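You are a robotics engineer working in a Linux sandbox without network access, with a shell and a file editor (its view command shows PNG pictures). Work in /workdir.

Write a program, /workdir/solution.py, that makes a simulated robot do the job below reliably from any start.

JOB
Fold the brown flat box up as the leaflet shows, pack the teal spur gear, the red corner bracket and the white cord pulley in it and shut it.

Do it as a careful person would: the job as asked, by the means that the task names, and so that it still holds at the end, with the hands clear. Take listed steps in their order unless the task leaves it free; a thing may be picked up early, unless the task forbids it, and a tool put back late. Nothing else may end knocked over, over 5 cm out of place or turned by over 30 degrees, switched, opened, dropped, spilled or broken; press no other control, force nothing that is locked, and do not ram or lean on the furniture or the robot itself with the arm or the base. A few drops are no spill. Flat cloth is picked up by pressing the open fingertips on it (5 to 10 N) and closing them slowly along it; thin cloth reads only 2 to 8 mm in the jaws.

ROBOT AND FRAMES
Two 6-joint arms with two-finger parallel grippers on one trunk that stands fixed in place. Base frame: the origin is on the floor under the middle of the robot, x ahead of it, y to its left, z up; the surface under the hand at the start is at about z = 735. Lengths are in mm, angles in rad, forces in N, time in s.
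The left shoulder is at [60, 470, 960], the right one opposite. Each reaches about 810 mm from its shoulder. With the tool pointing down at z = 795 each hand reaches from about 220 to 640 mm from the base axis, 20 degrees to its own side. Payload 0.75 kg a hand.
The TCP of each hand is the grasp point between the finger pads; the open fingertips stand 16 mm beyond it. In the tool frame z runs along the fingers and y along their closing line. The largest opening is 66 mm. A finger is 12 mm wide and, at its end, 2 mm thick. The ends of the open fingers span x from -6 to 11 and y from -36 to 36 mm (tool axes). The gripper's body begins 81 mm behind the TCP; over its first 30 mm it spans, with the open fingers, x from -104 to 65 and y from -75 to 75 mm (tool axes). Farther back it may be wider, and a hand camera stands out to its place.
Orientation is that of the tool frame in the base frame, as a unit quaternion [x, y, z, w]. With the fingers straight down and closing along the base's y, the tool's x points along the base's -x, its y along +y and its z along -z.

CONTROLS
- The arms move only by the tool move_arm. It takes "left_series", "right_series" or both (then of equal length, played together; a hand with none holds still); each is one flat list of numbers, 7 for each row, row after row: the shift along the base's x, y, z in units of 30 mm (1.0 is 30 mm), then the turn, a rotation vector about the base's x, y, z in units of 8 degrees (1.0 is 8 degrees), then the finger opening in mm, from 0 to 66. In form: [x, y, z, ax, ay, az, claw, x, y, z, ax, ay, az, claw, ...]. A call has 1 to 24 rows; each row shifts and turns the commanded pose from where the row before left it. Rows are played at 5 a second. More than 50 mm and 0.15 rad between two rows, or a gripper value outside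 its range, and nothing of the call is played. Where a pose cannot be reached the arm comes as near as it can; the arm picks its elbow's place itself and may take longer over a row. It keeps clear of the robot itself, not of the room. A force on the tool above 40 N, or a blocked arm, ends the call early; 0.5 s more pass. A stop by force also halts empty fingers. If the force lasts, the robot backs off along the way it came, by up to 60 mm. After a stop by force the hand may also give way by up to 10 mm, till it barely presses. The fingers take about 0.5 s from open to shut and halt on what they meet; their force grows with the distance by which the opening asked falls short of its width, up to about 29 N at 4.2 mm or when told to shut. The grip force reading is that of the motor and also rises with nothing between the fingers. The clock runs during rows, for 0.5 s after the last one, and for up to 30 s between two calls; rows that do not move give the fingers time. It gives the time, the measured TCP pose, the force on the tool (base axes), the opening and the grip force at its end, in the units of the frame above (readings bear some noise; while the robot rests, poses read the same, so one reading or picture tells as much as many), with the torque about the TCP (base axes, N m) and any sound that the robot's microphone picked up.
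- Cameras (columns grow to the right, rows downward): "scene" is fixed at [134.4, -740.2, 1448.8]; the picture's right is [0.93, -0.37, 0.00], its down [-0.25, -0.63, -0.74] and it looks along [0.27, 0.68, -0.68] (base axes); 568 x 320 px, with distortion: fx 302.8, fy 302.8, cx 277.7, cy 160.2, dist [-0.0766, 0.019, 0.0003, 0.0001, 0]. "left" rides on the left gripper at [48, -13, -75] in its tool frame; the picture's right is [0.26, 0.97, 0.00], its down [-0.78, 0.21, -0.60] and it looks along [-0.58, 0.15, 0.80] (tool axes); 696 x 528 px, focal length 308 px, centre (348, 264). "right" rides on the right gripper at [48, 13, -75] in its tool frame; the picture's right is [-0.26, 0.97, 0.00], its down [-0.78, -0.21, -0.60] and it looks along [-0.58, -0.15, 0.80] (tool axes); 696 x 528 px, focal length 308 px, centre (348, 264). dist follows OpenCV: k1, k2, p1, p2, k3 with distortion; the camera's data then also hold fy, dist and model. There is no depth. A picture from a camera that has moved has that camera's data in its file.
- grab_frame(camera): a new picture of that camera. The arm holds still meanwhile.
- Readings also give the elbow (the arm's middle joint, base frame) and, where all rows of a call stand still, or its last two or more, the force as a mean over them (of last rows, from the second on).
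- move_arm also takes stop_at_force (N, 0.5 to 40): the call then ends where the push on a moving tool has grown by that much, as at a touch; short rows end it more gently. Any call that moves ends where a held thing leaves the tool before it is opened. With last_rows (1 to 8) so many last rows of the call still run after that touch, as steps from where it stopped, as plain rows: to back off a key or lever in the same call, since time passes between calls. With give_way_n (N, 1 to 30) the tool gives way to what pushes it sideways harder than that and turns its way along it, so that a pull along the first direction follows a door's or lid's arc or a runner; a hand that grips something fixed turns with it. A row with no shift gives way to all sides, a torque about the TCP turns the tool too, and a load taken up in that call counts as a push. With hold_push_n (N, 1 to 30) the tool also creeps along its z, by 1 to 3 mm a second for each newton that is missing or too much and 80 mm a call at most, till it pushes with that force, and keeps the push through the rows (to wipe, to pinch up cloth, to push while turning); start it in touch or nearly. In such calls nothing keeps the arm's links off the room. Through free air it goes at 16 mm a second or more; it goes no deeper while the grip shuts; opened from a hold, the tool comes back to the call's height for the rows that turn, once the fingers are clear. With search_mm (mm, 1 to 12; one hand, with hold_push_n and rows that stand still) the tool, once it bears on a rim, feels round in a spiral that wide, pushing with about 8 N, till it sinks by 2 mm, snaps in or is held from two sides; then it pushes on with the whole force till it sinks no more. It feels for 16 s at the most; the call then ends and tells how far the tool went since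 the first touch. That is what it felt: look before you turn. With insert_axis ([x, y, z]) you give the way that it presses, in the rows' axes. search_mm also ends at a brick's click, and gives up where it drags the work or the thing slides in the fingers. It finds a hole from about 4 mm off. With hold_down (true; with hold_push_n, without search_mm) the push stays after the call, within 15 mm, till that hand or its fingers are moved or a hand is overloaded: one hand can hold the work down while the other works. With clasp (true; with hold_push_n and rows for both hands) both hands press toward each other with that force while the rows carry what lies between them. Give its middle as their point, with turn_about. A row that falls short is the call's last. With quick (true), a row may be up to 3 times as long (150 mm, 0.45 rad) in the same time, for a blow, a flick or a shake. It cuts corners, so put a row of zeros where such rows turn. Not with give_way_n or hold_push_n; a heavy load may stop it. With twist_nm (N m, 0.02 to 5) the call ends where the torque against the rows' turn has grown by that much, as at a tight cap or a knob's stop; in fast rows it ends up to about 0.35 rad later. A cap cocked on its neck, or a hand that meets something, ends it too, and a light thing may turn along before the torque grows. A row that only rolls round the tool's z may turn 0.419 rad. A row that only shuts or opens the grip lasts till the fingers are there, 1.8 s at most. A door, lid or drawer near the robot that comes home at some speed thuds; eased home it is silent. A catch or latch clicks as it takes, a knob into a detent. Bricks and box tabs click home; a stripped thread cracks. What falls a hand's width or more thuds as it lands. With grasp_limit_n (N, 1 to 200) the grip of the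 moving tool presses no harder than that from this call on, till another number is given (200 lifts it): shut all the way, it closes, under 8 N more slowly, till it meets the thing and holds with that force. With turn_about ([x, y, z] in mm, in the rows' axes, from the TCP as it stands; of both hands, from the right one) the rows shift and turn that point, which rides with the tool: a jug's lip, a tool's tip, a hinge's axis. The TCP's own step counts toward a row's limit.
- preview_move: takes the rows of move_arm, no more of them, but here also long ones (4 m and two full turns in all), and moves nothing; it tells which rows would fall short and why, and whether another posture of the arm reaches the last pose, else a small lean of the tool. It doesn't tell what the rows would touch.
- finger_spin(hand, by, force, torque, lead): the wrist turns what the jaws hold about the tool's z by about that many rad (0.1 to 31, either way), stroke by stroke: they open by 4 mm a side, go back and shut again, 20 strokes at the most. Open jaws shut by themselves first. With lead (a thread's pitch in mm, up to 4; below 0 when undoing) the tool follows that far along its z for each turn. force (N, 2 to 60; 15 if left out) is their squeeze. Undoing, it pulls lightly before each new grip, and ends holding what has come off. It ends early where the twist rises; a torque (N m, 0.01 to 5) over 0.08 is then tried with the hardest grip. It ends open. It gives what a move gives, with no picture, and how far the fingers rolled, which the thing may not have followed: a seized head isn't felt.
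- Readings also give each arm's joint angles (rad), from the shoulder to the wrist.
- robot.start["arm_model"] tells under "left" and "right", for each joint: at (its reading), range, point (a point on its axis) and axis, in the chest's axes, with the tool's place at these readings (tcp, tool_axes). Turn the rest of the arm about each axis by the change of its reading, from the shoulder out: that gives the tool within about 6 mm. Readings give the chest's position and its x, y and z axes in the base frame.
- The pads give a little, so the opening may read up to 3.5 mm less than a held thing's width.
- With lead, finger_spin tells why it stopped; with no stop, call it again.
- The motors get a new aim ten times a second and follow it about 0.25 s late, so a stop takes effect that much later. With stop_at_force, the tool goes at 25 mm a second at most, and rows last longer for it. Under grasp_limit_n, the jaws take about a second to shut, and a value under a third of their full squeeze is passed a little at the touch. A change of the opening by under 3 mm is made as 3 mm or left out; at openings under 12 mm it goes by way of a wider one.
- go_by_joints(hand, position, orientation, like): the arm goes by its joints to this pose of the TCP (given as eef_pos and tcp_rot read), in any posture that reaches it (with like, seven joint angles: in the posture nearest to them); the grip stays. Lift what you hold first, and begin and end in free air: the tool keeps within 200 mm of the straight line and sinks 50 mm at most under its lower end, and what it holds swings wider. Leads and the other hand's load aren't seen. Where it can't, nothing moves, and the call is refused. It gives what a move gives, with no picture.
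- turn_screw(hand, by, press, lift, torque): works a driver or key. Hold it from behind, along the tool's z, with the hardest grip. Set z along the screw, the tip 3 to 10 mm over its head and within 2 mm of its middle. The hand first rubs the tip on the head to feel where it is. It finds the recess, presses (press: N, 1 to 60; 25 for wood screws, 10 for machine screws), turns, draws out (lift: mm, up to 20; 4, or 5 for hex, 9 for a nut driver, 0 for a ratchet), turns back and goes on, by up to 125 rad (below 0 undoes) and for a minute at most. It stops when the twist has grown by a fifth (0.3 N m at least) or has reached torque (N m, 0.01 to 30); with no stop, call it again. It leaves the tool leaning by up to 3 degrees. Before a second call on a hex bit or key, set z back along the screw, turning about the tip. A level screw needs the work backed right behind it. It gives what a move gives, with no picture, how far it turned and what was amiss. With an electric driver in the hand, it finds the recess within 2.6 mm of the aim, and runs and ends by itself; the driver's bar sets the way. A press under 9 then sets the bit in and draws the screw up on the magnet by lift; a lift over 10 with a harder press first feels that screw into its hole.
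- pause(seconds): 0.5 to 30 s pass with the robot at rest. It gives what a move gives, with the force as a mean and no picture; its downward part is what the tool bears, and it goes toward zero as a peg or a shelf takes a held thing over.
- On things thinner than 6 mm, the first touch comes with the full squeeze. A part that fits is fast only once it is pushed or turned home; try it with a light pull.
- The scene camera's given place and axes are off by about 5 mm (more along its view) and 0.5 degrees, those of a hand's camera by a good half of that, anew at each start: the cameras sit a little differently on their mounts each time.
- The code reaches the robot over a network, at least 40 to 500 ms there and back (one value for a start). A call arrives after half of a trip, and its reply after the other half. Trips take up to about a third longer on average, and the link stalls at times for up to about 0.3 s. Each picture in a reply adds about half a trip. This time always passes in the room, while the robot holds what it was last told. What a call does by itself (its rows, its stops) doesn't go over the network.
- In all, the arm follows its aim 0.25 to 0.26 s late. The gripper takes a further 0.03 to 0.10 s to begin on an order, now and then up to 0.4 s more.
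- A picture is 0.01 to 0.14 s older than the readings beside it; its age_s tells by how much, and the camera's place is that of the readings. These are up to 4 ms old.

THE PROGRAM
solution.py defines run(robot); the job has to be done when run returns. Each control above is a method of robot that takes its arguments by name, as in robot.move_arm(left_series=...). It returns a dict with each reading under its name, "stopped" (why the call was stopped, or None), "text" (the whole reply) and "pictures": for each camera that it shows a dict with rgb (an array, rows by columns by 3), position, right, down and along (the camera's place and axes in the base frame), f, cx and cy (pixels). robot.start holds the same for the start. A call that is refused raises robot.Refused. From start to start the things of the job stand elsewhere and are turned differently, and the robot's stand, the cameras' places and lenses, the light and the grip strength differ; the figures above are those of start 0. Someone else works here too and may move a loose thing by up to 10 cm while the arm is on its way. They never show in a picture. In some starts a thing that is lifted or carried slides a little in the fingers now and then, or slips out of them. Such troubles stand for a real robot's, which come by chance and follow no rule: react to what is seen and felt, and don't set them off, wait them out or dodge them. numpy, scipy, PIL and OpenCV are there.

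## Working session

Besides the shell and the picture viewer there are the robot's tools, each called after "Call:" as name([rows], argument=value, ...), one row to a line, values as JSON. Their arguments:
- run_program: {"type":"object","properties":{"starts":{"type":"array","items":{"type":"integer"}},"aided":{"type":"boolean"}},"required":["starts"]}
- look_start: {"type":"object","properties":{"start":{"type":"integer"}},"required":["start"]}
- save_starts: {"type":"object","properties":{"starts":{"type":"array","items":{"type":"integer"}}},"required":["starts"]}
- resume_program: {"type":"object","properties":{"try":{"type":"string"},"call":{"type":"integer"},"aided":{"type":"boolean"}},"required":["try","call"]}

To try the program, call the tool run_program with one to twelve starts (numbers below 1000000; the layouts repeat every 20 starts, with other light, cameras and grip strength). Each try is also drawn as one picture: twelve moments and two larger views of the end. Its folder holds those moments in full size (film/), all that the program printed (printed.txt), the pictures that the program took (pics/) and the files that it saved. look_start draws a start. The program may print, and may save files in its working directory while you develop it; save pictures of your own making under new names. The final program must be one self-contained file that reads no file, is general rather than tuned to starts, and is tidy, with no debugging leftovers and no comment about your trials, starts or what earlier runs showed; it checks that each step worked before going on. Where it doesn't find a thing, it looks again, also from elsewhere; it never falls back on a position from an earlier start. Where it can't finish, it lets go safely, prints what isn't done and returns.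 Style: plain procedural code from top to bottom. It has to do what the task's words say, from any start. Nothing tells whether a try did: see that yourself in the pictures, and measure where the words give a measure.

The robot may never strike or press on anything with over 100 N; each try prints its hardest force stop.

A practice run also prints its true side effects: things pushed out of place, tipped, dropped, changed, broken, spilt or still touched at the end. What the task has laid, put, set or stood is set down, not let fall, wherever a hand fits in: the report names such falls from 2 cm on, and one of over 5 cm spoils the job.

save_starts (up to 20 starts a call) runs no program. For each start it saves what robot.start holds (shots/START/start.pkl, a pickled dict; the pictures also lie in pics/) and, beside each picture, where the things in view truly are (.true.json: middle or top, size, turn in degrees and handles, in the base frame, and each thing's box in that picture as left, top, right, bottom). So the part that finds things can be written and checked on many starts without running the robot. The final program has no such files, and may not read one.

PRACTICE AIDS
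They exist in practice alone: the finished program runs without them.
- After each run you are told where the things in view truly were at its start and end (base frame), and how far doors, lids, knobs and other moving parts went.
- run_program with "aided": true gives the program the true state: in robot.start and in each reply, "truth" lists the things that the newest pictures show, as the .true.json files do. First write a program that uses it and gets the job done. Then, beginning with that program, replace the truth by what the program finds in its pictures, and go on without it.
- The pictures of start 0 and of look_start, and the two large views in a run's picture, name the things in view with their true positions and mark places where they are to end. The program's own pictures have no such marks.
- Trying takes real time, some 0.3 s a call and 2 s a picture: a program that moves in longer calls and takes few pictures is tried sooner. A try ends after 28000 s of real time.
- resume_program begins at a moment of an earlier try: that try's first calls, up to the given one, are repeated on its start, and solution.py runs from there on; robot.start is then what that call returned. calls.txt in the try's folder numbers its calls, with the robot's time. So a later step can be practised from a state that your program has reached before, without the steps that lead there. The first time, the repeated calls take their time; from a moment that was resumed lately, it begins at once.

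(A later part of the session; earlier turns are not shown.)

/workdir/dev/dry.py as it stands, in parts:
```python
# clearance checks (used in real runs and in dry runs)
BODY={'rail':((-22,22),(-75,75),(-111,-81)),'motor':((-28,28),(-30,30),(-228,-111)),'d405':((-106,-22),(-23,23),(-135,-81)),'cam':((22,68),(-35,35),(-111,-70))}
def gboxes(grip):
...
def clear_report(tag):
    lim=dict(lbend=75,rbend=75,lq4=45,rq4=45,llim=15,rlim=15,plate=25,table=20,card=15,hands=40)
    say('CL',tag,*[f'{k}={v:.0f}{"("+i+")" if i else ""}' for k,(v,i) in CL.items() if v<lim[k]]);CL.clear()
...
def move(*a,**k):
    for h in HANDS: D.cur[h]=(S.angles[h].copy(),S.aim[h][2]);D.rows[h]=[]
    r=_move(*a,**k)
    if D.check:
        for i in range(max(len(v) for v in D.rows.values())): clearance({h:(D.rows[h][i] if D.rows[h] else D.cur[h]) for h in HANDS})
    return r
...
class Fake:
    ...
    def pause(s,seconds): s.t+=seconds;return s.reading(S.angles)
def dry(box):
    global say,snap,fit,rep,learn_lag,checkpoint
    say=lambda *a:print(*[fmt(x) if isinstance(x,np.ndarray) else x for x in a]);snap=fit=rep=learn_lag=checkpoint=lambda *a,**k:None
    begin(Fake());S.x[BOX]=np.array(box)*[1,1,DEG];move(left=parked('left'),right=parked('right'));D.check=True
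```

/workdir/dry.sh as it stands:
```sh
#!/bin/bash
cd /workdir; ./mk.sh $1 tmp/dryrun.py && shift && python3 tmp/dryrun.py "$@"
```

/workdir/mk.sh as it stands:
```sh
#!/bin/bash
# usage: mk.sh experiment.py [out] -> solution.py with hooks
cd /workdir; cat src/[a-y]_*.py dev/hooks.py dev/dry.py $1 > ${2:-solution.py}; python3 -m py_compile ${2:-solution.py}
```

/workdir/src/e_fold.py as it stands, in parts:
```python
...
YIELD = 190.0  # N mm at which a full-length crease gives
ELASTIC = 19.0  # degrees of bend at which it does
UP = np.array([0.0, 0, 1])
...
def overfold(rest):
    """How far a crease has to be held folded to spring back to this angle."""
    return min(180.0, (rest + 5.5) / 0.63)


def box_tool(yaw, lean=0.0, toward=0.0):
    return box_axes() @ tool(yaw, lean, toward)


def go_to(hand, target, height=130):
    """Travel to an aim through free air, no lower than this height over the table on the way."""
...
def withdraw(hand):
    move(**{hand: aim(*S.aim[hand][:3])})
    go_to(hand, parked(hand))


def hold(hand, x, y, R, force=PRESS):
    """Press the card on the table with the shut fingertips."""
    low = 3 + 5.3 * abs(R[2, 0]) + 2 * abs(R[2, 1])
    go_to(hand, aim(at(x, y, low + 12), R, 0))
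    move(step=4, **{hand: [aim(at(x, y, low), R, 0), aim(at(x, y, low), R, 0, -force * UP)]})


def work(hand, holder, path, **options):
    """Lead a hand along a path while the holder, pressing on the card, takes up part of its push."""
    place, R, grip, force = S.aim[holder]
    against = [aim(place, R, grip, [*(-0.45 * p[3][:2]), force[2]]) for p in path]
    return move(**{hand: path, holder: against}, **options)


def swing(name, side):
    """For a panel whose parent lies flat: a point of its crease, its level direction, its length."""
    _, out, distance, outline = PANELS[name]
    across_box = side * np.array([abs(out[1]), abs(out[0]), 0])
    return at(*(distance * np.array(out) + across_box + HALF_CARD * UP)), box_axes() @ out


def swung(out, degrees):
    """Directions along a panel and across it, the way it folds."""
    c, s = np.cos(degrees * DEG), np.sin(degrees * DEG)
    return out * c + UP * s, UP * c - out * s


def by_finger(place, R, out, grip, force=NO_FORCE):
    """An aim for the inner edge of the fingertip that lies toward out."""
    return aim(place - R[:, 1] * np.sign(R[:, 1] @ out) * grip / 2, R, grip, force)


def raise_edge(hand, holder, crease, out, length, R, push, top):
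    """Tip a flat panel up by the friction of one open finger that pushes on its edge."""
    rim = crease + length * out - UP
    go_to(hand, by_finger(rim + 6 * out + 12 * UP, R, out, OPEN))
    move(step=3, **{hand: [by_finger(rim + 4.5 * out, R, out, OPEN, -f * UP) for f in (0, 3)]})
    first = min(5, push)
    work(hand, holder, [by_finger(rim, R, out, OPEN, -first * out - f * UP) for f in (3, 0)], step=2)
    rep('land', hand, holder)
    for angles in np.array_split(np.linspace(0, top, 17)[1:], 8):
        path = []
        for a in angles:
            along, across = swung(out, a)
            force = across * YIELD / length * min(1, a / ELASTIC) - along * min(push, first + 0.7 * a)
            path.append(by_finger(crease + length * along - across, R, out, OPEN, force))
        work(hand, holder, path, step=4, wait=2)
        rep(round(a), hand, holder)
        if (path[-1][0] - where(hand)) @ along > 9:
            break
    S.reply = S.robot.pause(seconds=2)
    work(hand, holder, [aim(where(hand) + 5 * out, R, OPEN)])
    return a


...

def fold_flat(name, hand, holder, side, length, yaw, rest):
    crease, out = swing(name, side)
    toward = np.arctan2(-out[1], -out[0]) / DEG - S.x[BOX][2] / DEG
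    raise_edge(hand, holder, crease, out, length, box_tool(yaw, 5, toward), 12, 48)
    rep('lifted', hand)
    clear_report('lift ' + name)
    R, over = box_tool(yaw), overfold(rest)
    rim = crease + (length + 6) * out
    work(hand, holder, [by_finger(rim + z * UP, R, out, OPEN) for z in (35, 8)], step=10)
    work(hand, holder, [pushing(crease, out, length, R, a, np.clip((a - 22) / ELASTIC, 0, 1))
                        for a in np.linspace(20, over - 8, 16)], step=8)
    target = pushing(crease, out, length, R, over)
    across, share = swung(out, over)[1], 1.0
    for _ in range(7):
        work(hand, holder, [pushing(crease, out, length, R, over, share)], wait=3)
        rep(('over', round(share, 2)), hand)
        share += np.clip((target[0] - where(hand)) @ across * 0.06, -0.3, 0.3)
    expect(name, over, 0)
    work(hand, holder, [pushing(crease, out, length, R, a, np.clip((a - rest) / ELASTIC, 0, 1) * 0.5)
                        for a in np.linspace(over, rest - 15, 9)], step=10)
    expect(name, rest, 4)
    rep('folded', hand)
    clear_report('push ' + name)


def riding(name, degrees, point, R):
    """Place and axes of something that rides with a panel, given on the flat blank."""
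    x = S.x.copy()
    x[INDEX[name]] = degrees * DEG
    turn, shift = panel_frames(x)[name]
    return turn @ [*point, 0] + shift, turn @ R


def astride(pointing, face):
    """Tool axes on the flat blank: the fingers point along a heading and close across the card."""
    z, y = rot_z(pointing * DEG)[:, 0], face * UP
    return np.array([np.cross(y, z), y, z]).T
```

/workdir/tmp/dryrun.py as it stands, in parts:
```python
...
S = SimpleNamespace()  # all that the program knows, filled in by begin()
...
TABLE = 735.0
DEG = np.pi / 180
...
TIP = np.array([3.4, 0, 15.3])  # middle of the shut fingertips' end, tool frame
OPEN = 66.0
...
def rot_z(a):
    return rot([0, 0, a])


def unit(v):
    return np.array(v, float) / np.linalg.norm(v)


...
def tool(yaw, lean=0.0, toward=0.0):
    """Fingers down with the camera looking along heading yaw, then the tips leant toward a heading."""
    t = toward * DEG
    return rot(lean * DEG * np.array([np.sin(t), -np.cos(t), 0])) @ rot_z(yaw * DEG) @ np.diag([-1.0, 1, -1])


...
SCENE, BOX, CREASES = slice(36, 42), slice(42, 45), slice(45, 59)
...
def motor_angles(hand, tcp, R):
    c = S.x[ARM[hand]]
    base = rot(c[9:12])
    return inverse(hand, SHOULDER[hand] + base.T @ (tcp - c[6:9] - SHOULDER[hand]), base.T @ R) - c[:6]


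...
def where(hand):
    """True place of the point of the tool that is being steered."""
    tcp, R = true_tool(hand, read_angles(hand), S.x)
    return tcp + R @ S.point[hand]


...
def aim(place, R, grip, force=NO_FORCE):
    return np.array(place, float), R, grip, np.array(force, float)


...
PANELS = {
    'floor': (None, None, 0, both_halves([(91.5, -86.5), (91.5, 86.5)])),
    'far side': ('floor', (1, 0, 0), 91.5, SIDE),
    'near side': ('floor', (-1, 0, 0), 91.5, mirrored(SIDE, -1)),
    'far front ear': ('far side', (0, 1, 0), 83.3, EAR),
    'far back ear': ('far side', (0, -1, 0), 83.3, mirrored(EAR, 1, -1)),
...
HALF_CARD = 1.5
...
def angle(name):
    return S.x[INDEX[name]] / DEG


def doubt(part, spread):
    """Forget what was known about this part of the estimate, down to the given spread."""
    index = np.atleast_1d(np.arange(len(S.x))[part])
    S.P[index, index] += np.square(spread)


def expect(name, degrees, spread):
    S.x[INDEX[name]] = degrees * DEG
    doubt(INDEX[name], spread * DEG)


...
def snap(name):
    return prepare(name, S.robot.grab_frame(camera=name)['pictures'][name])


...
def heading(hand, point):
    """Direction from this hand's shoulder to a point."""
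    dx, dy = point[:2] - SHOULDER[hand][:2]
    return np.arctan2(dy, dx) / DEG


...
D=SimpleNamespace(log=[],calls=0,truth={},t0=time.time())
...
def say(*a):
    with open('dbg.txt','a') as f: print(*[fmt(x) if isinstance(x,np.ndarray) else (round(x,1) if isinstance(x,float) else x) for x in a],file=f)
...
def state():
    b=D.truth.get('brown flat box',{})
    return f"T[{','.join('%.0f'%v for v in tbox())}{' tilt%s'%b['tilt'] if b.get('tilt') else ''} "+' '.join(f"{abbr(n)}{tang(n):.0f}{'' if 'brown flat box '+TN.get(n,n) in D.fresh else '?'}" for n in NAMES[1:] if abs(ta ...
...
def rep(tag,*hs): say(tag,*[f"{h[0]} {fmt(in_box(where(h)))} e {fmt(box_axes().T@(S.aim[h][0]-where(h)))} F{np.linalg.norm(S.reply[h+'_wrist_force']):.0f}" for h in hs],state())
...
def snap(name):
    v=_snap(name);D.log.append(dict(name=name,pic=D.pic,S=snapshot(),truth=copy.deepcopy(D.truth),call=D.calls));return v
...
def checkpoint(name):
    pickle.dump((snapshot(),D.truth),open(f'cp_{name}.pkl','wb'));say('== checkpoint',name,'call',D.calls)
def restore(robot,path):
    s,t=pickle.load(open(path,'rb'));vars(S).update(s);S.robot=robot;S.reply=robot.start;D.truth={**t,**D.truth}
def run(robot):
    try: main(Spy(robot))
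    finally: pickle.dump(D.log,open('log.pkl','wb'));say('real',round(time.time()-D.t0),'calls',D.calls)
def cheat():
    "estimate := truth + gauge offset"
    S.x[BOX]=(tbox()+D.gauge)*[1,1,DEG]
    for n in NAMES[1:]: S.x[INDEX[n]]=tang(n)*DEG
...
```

Call:
resume_program(try="runs/020_start12", call=45, aided=true)

```text
start 12: the program ran to its end; ended at 113 s after 30 calls; force stops 0; side effects: none; picture: runs/024_start12/film.png
truly, at the start (base frame, mm): brown flat box middle [406.0, -68.0, 736.0], turned 167.0 degrees; teal spur gear middle [505.0, 209.0, 743.0], turned -57.0 degrees; brown flat box inside top [405.0, -69.0, 738.0], turned 167.0 degrees; red corner bracket middle [608.0, 279.0, 743.0], turned 165.0 degrees; white cord pulley middle [377.0, 234.0, 743.0], turned 77.0 degrees; brown flat box right side middle [291.0, -41.0, 736.0], turned to 0.0 degrees (shut 90.0, open 0.0); brown flat box right front ear middle [316.0, 68.0, 736.0], turned to -0.0 degrees (shut 90.0, open 0.0); brown flat box front wall middle [431.0, 43.0, 736.0], turned to -0.0 degrees (shut 90.0, open 0.0); brown flat box right back ear middle [265.0, -151.0, 736.0], turned to 0.0 degrees (shut 90.0, open 0.0); brown flat box wall top middle [438.0, 72.0, 736.0], turned to -0.0 degrees (shut 90.0, open 0.0); brown flat box back wall middle [380.0, -178.0, 736.0], turned to -0.0 degrees (shut 90.0, open 0.0); brown flat box inner wall middle [444.0, 100.0, 736.0], turned to -0.0 degrees (shut 90.0, open 0.0); brown flat box left side middle [521.0, -94.0, 736.0], turned to 0.0 degrees (shut 90.0, open 0.0); brown flat box left front ear middle [546.0, 15.0, 736.0], turned to -0.0 degrees (shut 90.0, open 0.0); brown flat box left back ear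 middle [496.0, -204.0, 736.0], turned to 0.0 degrees (shut 90.0, open 0.0); brown flat box right lid wing middle [250.0, -263.0, 736.0], turned to 0.0 degrees (shut 90.0, open 0.0)
truly, at the end (base frame, mm): brown flat box middle [419.0, -39.0, 737.0], turned 166.0 degrees; teal spur gear middle [505.0, 209.0, 743.0], turned -57.0 degrees; brown flat box inside top [419.0, -41.0, 738.0], turned 166.0 degrees; red corner bracket middle [608.0, 279.0, 743.0], turned 165.0 degrees; white cord pulley middle [377.0, 234.0, 743.0], turned 77.0 degrees; brown flat box back wall middle [393.0, -149.0, 737.0], turned to -0.0 degrees (shut 90.0, open 0.0); brown flat box lid middle [367.0, -254.0, 736.0], turned to 0.0 degrees (shut 90.0, open 0.0); brown flat box left back ear middle [508.0, -176.0, 737.0], turned to 0.0 degrees (shut 90.0, open 0.0); brown flat box right back ear middle [278.0, -121.0, 737.0], turned to 0.2 degrees (shut 90.0, open 0.0); brown flat box left lid wing middle [471.0, -283.0, 737.0], turned to 0.0 degrees (shut 90.0, open 0.0); brown flat box left side middle [534.0, -67.0, 737.0], turned to 0.0 degrees (shut 90.0, open 0.0); brown flat box right lid wing middle [262.0, -232.0, 737.0], turned to 0.0 degrees (shut 90.0, open 0.0); brown flat box right side middle [304.0, -11.0, 737.0], turned to 0.0 degrees (shut 90.0, open 0.0); brown flat box lid flap middle [343.0, -355.0, 736.0], turned to 0.0 degrees (shut 90.0, open 0.0); brown flat box front wall middle [446.0, 71.0, 737.0], turned to -0.0 degrees (shut 90.0, open 0.0); brown flat box left front ear middle [560.0, 43.0, 737.0], turned to 0.0 degrees (shut 90.0, open 0.0)
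truly, parts that move: brown flat box right side turns from 90 (shut) to 0 (open) degrees: 0 at the start, 0 to 0 on the way, 0 at the end; brown flat box right front ear turns from 90 (shut) to 0 (open) degrees: -0 at the start, -0 to -0 on the way, 0 at the end; brown flat box front wall turns from 90 (shut) to 0 (open) degrees: -0 at the start, -0 to -0 on the way, -0 at the end; brown flat box right back ear turns from 90 (shut) to 0 (open) degrees: 0 at the start, 0 to 0.2 on the way, 0.2 at the end; brown flat box wall top turns from 90 (shut) to 0 (open) degrees: -0 at the start, -0 to -0 on the way, 0 at the end; brown flat box back wall turns from 90 (shut) to 0 (open) degrees: -0 at the start, -0 to -0 on the way, -0 at the end; brown flat box inner wall turns from 90 (shut) to 0 (open) degrees: -0 at the start, -0 to -0 on the way, -0 at the end; brown flat box left side turns from 90 (shut) to 0 (open) degrees: 0 at the start, 0 to 0 on the way, 0 at the end
```

```bash
cd /workdir; cat $(ls -d runs/* | tail -1)/dbg.txt
```

```text
0 8 (-30, 30) 0 hand -12.1,22.1,-0.3 box -10.0,21.0,0.0
66 8 (30, -30) 0 hand 19.7,-15.9,0.1 box 17.0,-14.0,0.0
66 16 (-30, 30) 0 hand -6.6,10.9,-0.4 box -4.0,12.0,-1.0
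66 4 (30, -30) 0 hand 24.5,-21.7,-0.0 box 14.0,-12.0,0.0
66 10 (0, 0) 20 hand 2.4,-4.9,0.3 box 1.0,5.0,1.0
66 10 (0, 0) -20 hand 0.8,1.6,0.2 box 2.0,1.0,-1.0
real 76 calls 30
```

```bash
cd /workdir
cat > src/f_steps.py <<'E'
# ---------------------------------------------------------------- the leaflet's steps


def fold_side(name):
    m = PANELS[name][1][0]
    hand, holder = ('right', 'left')[::m]
    half = 90 - 90 * m
    hold(holder, -45 * m, -30 * m, box_tool(half - 90, 29, half - 50))
    fold_flat(name, hand, holder, -48 * m, -76 * m, 53, half + 90, 89)
    withdraw(hand)
    withdraw(holder)


E
python3 - <<'E'
s=open('/workdir/src/e_fold.py').read()
s=s.replace("def fold_flat(name, hand, holder, side, length, yaw, rest):\n    crease, out = swing(name, side)","def fold_flat(name, hand, holder, lift_at, push_at, length, yaw, rest):\n    crease, out = swing(name, lift_at)")
s=s.replace("    R, over = box_tool(yaw), overfold(rest)\n","    R, over, crease = box_tool(yaw), overfold(rest), swing(name, push_at)[0]\n")
s=s.replace("        rep(round(a), hand, holder)\n","        if round(a) % 12 == 0: rep(round(a), hand, holder)\n")
open('/workdir/src/e_fold.py','w').write(s)
E
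cat > dev/x5.py <<'E'
def main(robot):
    restore(robot,'/workdir/runs/020_start12/cp_cal.pkl');D.check=True
    fold_side('far side');snap('scene');say(state());clear_report('');cheat()
    checkpoint('far')
    fold_side('near side');snap('scene');say(state());clear_report('');cheat()
    checkpoint('near')
E
./mk.sh dev/x5.py
```

```text
(no output)
```

Call:
resume_program(try="runs/020_start12", call=45, aided=true)

```text
start 12: the program ran to its end; ended at 184 s after 57 calls; force stops 0; side effects: none; picture: runs/025_start12/film.png
truly, at the start (base frame, mm): brown flat box middle [406.0, -68.0, 736.0], turned 167.0 degrees; teal spur gear middle [505.0, 209.0, 743.0], turned -57.0 degrees; brown flat box inside top [405.0, -69.0, 738.0], turned 167.0 degrees; red corner bracket middle [608.0, 279.0, 743.0], turned 165.0 degrees; white cord pulley middle [377.0, 234.0, 743.0], turned 77.0 degrees; brown flat box right side middle [291.0, -41.0, 736.0], turned to 0.0 degrees (shut 90.0, open 0.0); brown flat box right front ear middle [316.0, 68.0, 736.0], turned to -0.0 degrees (shut 90.0, open 0.0); brown flat box front wall middle [431.0, 43.0, 736.0], turned to -0.0 degrees (shut 90.0, open 0.0); brown flat box right back ear middle [265.0, -151.0, 736.0], turned to 0.0 degrees (shut 90.0, open 0.0); brown flat box wall top middle [438.0, 72.0, 736.0], turned to -0.0 degrees (shut 90.0, open 0.0); brown flat box back wall middle [380.0, -178.0, 736.0], turned to -0.0 degrees (shut 90.0, open 0.0); brown flat box inner wall middle [444.0, 100.0, 736.0], turned to -0.0 degrees (shut 90.0, open 0.0); brown flat box left side middle [521.0, -94.0, 736.0], turned to 0.0 degrees (shut 90.0, open 0.0); brown flat box left front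 ear middle [546.0, 15.0, 736.0], turned to -0.0 degrees (shut 90.0, open 0.0); brown flat box left back ear middle [496.0, -204.0, 736.0], turned to 0.0 degrees (shut 90.0, open 0.0); brown flat box right lid wing middle [250.0, -263.0, 736.0], turned to 0.0 degrees (shut 90.0, open 0.0)
truly, at the end (base frame, mm): brown flat box middle [409.0, -68.0, 737.0], turned 167.0 degrees; teal spur gear middle [505.0, 209.0, 743.0], turned -57.0 degrees; brown flat box inside top [408.0, -70.0, 738.0], turned 167.0 degrees; red corner bracket middle [608.0, 279.0, 743.0], turned 165.0 degrees; white cord pulley middle [377.0, 234.0, 743.0], turned 77.0 degrees; brown flat box right lid wing middle [252.0, -262.0, 737.0], turned to 0.0 degrees (shut 90.0, open 0.0); brown flat box lid middle [357.0, -283.0, 736.0], turned to 0.0 degrees (shut 90.0, open 0.0); brown flat box lid flap middle [333.0, -384.0, 736.0], turned to 0.0 degrees (shut 90.0, open 0.0); brown flat box right back ear middle [268.0, -150.0, 740.0], turned to 0.0 degrees (shut 90.0, open 0.0); brown flat box back wall middle [383.0, -178.0, 736.0], turned to -0.0 degrees (shut 90.0, open 0.0); brown flat box left lid wing middle [461.0, -312.0, 737.0], turned to 0.0 degrees (shut 90.0, open 0.0); brown flat box left back ear middle [485.0, -199.0, 763.0], turned to -25.2 degrees (shut 90.0, open 0.0); brown flat box right front ear middle [321.0, 69.0, 740.0], turned to -0.0 degrees (shut 90.0, open 0.0); brown flat box right side middle [294.0, -41.0, 740.0], turned to 7.4 degrees (shut 90.0, open 0.0); brown flat box inner wall middle [449.0, 100.0, 737.0], turned to -0.0 degrees (shut 90.0, open 0.0); brown flat box left side middle [499.0, -90.0, 763.0], turned to 88.3 degrees (shut 90.0, open 0.0)
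truly, parts that move: brown flat box right side turns from 90 (shut) to 0 (open) degrees: 0 at the start, 0 to 23.3 on the way, 7.4 at the end; brown flat box right front ear turns from 90 (shut) to 0 (open) degrees: -0 at the start, -0 to -0 on the way, -0 at the end; brown flat box front wall turns from 90 (shut) to 0 (open) degrees: -0 at the start, -0 to -0 on the way, 0 at the end; brown flat box right back ear turns from 90 (shut) to 0 (open) degrees: 0 at the start, 0 to 0 on the way, 0 at the end; brown flat box wall top turns from 90 (shut) to 0 (open) degrees: -0 at the start, -0 to -0 on the way, -0 at the end; brown flat box back wall turns from 90 (shut) to 0 (open) degrees: -0 at the start, -0 to -0 on the way, -0 at the end; brown flat box inner wall turns from 90 (shut) to 0 (open) degrees: -0 at the start, -0 to -0 on the way, -0 at the end; brown flat box left side turns from 90 (shut) to 0 (open) degrees: 0 at the start, 0 to 153.5 on the way, 88.3 at the end
```

```bash
cd /workdir; cat $(ls -d runs/* | tail -1)/dbg.txt
```

```text
land r 111.8,-47.9,5.0 e -0.1,-0.1,-1.6 F14 l -43.5,-31.7,5.7 e -1.5,1.7,-0.1 F34 T[406,-69,-13 ]
12 r 110.5,-49.2,13.2 e 0.2,1.2,1.2 F16 l -43.9,-32.2,5.7 e -1.1,2.2,-0.1 F31 T[406,-69,-13 FS9]
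24 r 107.8,-49.9,24.0 e -0.3,1.9,1.0 F26 l -44.0,-32.4,5.7 e -1.0,2.4,-0.2 F32 T[406,-69,-13 FS21]
36 r 102.9,-50.2,34.2 e -0.8,2.2,0.5 F23 l -44.2,-32.6,5.7 e -0.8,2.6,-0.1 F33 T[405,-69,-13 FS33]
48 r 96.8,-50.4,42.2 e -1.9,2.4,0.9 F21 l -44.2,-32.7,5.7 e -0.8,2.7,-0.1 F30 T[405,-70,-13 FS44]
lifted r 100.4,-49.8,39.9 e 1.1,-0.8,2.5 F13 T[405,-70,-13 FS20]
CL lift far side rbend=52 rlim=13 hands=38(rf31/rail)
('over', 1.0) r 47.5,-75.1,28.9 e -5.5,-0.9,-4.6 F11 T[405,-70,-13 FS141 FFE-13 FBE-13]
('over', np.float64(1.3)) r 46.7,-75.3,27.4 e -4.6,-0.7,-3.1 F14 T[405,-70,-13 FS144 FFE-20 FBE-20]
('over', np.float64(1.6)) r 45.3,-75.5,26.3 e -3.3,-0.5,-2.0 F13 T[405,-70,-13 FS146 FFE-26 FBE-26]
('over', np.float64(1.8)) r 44.9,-75.5,25.6 e -2.9,-0.5,-1.3 F15 T[405,-70,-13 FS147 FFE-28 FBE-28]
('over', np.float64(1.95)) r 44.7,-75.5,25.4 e -2.7,-0.5,-1.1 F15 T[405,-70,-13 FS147 FFE-30 FBE-29]
('over', np.float64(2.09)) r 43.8,-75.5,24.1 e -1.8,-0.5,0.2 F14 T[405,-70,-13 FS150 FFE-39 FBE-39]
('over', np.float64(2.13)) r 42.5,-75.4,21.8 e -0.5,-0.6,2.5 F13 T[405,-70,-13 FS154 FFE-53 FBE-53]
folded r 87.8,-76.5,41.1 e 0.3,0.5,0.9 F11 T[405,-70,-13 FS90 FFE-25 FBE-25]
CL push far side hands=24(rd405/rail)
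T[406,-71,-13 FS90 FFE-25? FBE-25]
CL 
== checkpoint far call 30
land l -109.5,47.6,3.7 e -2.1,0.4,-0.4 F9 r 45.8,31.0,6.6 e -0.8,-1.0,-1.1 F31 T[406,-70,-13 FS89 FFE-25 FBE-25]
12 l -108.1,47.2,14.8 e -2.6,0.8,-0.3 F13 r 45.9,30.8,6.5 e -0.9,-0.8,-1.0 F34 T[407,-70,-13 FS88 NS12 FFE-25 FBE-25]
24 l -105.0,47.7,25.0 e -2.5,0.3,0.0 F14 r 46.0,31.0,6.4 e -1.0,-1.0,-0.9 F31 T[407,-70,-13 FS88 NS23 FFE-25 FBE-25]
lifted l -70.5,69.6,42.1 e -1.6,2.0,-4.4 F9 T[407,-70,-13 FS88 NS7 FFE-25 FBE-25]
CL lift near side card=-4(rcam/FS) hands=34(rrail/f31)
('over', 1.0) l -38.6,81.7,19.2 e -3.4,-5.7,5.1 F15 T[407,-70,-13 FS88 NS7 FFE-25 FBE-25]
('over', np.float64(0.7)) l -37.6,81.2,20.5 e -4.4,-5.2,3.8 F9 T[407,-70,-13 FS88 NS7 FFE-25 FBE-25]
('over', np.float64(0.4)) l -38.5,80.4,20.6 e -3.5,-4.4,3.7 F7 T[407,-70,-13 FS88 NS7 FFE-25 FBE-25]
('over', np.float64(0.1)) l -38.4,80.3,20.6 e -3.6,-4.3,3.7 F6 T[407,-70,-13 FS88 NS7 FFE-25 FBE-25]
('over', np.float64(-0.2)) l -38.6,79.2,20.6 e -3.4,-3.2,3.7 F3 T[407,-70,-13 FS88 NS7 FFE-25 FBE-25]
('over', np.float64(-0.49)) l -40.2,77.8,20.7 e -1.8,-1.8,3.6 F2 T[407,-70,-13 FS88 NS7 FFE-25 FBE-25]
('over', np.float64(-0.73)) l -41.6,76.4,21.1 e -0.4,-0.4,3.2 F2 T[407,-70,-13 FS88 NS7 FFE-25 FBE-25]
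folded l -87.4,75.8,42.7 e -0.8,0.2,-0.7 F15 T[407,-70,-13 FS88 NS7 FFE-25 FBE-25]
CL push near side lbend=74 card=-4(rcam/FS) hands=24(ld405/rail)
T[409,-68,-13 FS88 NS7 FFE-25? FBE-25]
CL  card=-4(rcam/FS)
== checkpoint near call 57
real 99 calls 57
```

```bash
cd /workdir
python3 - <<'E'
s=open('/workdir/dev/dry.py').read()
s=s.replace("'cam':((22,68),(-35,35),(-111,-70))","'cam':((22,66),(-24,24),(-111,-70))")
open('/workdir/dev/dry.py','w').write(s)
s=open('/workdir/src/e_fold.py').read()
a=s.index("def raise_edge");b=s.index("def riding")
s=s[:a]+'''def raise_edge(hand, holder, crease, out, length, R, push, elastic=ELASTIC):
    """Crease a flat panel a little by the friction of one open finger that pushes on its edge."""
    rim = crease + length * out - UP
    go_to(hand, by_finger(rim + 6 * out + 12 * UP, R, out, OPEN))
    move(step=3, **{hand: [by_finger(rim + 4.5 * out, R, out, OPEN, -f * UP) for f in (0, 3)]})
    felt = UP * (where(hand) - S.aim[hand][0])
    first = min(5, push)
    work(hand, holder, [by_finger(rim + felt, R, out, OPEN, -first * out - f * UP) for f in (3, 0)], step=2)
    rep('land', hand, holder)
    path = []
    for part in np.linspace(0, 1.25, 11)[1:]:
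        along, across = swung(out, part * elastic)
        force = across * YIELD / length * min(1, part) - along * min(push, first + 14 * part)
        path.append(by_finger(crease + felt + length * along - across, R, out, OPEN, force))
    work(hand, holder, path, step=4, wait=14)
    rep('raised', hand, holder)
    slipped = (path[-1][0] - where(hand)) @ along > 9
    place = where(hand) + 20 * UP * slipped
    work(hand, holder, [aim(place, R, OPEN), by_finger(rim + 8 * out + UP * (place - rim), R, out, OPEN)], step=10)
    return felt


def pushing(crease, out, length, R, degrees, moment, grip=None):
    """An aim whose outer finger leans a panel over to this angle, against this moment of its crease."""
    along, across = swung(out, degrees)
    place = crease + length * along - HALF_CARD * across - 10 * (along if degrees > 90 else UP)
    place[2] = max(place[2], crease[2] - 0.5)
    way = across if degrees > 80 else unit(0.18 * UP - out)
    force = way * moment / (way @ across) / (length - 10 * (degrees > 90))
    return by_finger(place, R, out, np.interp(degrees, (40, 90), (OPEN, 26)) if grip is None else grip, force)


def fold_flat(name, hand, holder, lift_at, push_at, length, yaw, rest):
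    crease, out = swing(name, lift_at)
    R = box_tool(yaw, 5, np.arctan2(*-np.array(PANELS[name][1])[1::-1]) / DEG)
    felt = raise_edge(hand, holder, crease, out, length, R, 12)
    rep('lifted', hand)
    clear_report('lift ' + name)
    over, crease = overfold(rest), swing(name, push_at)[0] + felt
    rim = crease + (length + 6) * out
    work(hand, holder, [by_finger(rim + z * UP, R, out, OPEN) for z in (12, 0)], step=6)
    work(hand, holder, [pushing(crease, out, length, R, a, YIELD * np.clip((a - 6) / ELASTIC, 0, 1))
                        for a in np.arange(6, 61, 6)], step=6)
    rep('60', hand, holder)
    R = box_tool(yaw)
    work(hand, holder, [pushing(crease, out, length, R, a, YIELD) for a in np.linspace(70, over - 8, 9)], step=10)
    target, across = pushing(crease, out, length, R, over, 0)[0], swung(out, over)[1]
    moment, held = YIELD, 0
    for _ in range(20):
        work(hand, holder, [pushing(crease, out, length, R, over, moment)], wait=1)
        short = (target - where(hand)) @ across
        rep(('over', round(moment), round(short, 1)), hand)
        moment += np.clip(15 * short, -60, 50) * (abs(short) > 0.7)
        held += short < 1.5
        if held == 6 or moment > 3.5 * YIELD:
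            break
    expect(name, over, 0)
    work(hand, holder, [pushing(crease, out, length, R, a, 0) for a in np.linspace(over - 10, rest - 12, 7)], step=10)
    expect(name, rest, 4)
    rep('folded', hand)
    clear_report('push ' + name)


'''+s[b:]+'''def bend(hand, name, point, R, rest):
    """Pinch a standing panel, fold it beyond the angle wanted, let it spring back and let go."""
    start, over = angle(name), overfold(rest)
    place, axes = riding(name, start, point, R)
    go_to(hand, aim(place - 35 * axes[:, 2], axes, 40), 100)
    move(step=12, **{hand: aim(place, axes, 40)})
    move(wait=2, **{hand: aim(place, axes, 0)})
    rep('pinched', hand)
    move(step=8, **{hand: [aim(*riding(name, a, point, R), 0) for a in np.linspace(start, over, 32)]})
    S.reply = S.robot.pause(seconds=8)
    rep('over', hand)
    move(step=8, **{hand: [aim(*riding(name, a, point, R), 0) for a in np.linspace(over, rest, 12)]})
    place, axes = riding(name, rest, point, R)
    move(wait=2, **{hand: aim(place, axes, 20)})
    move(step=15, **{hand: aim(place - 40 * axes[:, 2], axes, 20)})
    expect(name, rest, 4)
    rep('bent', hand)
    clear_report(name)


def reaching(hand, points):
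    """The most upright tool axes with which this hand works at all these points with a well bent elbow."""
    radial = heading(hand, np.mean(points, 0))
    for lean in range(0, 41, 5):
        R = tool(radial, lean, radial)
        if all(motor_angles(hand, p - R @ TIP, R)[2] > 1.05 for p in points):
            break
    return R


def slide(goal, spots):
    """Drag the box to a pose, with each hand's fingertips pressing on a spot of the flat card."""
    poses = np.linspace(S.x[BOX], goal, 13)
    paths = {}
    for hand, (x, y) in spots.items():
        points = np.array([[*p[:2], TABLE] + rot_z(p[2]) @ [x, y, 0] for p in poses])
        R = reaching(hand, points)
        hold(hand, x, y, R, 11)
        way = unit(points[-1] - points[0] + 1e-6) * min(1, np.linalg.norm(points[-1] - points[0]) / 4)
        paths[hand] = [aim([*p[:2], S.aim[hand][0][2]], R, 0, 3.6 * way - 11 * UP) for p in points]
    move(step=8, wait=1, **paths)
    rep('slid', *spots)
    move(**{h: aim(where(h), S.aim[h][1], 0) for h in spots})
    S.x[BOX] = goal
    doubt(BOX, [12, 12, 3 * DEG])
    clear_report('slide')


'''
open('/workdir/src/e_fold.py','w').write(s)
E
cat > src/f_steps.py <<'E'
# ---------------------------------------------------------------- the leaflet's steps


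def fold_side(name):
    m = PANELS[name][1][0]
    hand, holder = ('right', 'left')[::m]
    half = 90 - 90 * m
    hold(holder, -45 * m, -30 * m, box_tool(half - 90, 29, half - 50))
    fold_flat(name, hand, holder, -48 * m, -70 * m, 53, half + 90, 88)
    for ear in (name.replace('side', 'front ear'), name.replace('side', 'back ear')):
        expect(ear, -20, 10)
    withdraw(hand)
    withdraw(holder)


def fold_ear(name, hand):
    m, end = (1 if 'far' in name else -1), (1 if 'front' in name else -1)
    face = m * end * (-1 if m > 0 or end < 0 else 1) * (1 if name != 'near front ear' else 1)
    face = {'far front ear': -1, 'far back ear': 1, 'near front ear': -1, 'near back ear': 1}[name]
    bend(hand, name, (122 * m, 124 * end), astride(90 + 90 * m, face), 86)


def fold_ears(end):
    hand, holder = ('left', 'right')[::end]
    hold(holder, 0, -150 * end, box_tool(0, 20, 80 * end), 12)
    for side in ('far', 'near'):
        fold_ear(side + (' front ear' if end > 0 else ' back ear'), hand)
    withdraw(hand)
    withdraw(holder)


E
cat > dev/d2.py <<'E'
dry((400,-90,-10))
fold_side('far side');fold_side('near side')
slide(np.array([340,-25,0.]),{'left':(0,165),'right':(0,-200)});withdraw('left');withdraw('right')
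fold_ears(1);fold_ears(-1);clear_report('end');print(S.reply['time_s'])
E
./dry.sh dev/d2.py
```

```text
CL lift far side rbend=65
CL push far side hands=25(rrail/d405)
CL lift near side card=1(rcam/FS) hands=40(lrail/rail)
CL push near side lbend=62 llim=15 card=1(rcam/FS) hands=25(lrail/d405)
CL slide card=1(rcam/FS) hands=40(rrail/rail)
CL far front ear lbend=69 rq4=36
CL near front ear llim=-10 plate=1(lf21) rq4=36
CL far back ear lq4=39 rq4=36
CL near back ear lq4=39 plate=1(rf2-1) rlim=-5
CL end lq4=39
294.40000000000003
```

```bash
cd /workdir; ls; wc -l src/*.py dev/*.py
```

```text
__pycache__
dev
dry.sh
mk.sh
pics
runs
shots
solution.py
src
start0
tmp
  129 src/a_arm.py
   93 src/b_move.py
  317 src/c_see.py
   55 src/d_cal.py
  188 src/e_fold.py
   31 src/f_steps.py
   29 dev/base0.py
   66 dev/base1.py
   82 dev/base2.py
   96 dev/base3.py
    1 dev/cal10.py
   39 dev/calib_off.py
   16 dev/d1.py
    4 dev/d2.py
   68 dev/dry.py
   23 dev/e1.py
   25 dev/e2.py
   23 dev/e3.py
   25 dev/e4.py
   26 dev/e5.py
   25 dev/e6.py
   22 dev/e7.py
   12 dev/e8.py
   25 dev/e9.py
   66 dev/flatfit.py
   51 dev/hooks.py
   34 dev/kin.py
   14 dev/lay.py
   18 dev/ortho.py
   10 dev/sheet.py
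    9 dev/x1.py
   14 dev/x2.py
   29 dev/x3.py
    9 dev/x4.py
    6 dev/x5.py
 1680 total
```

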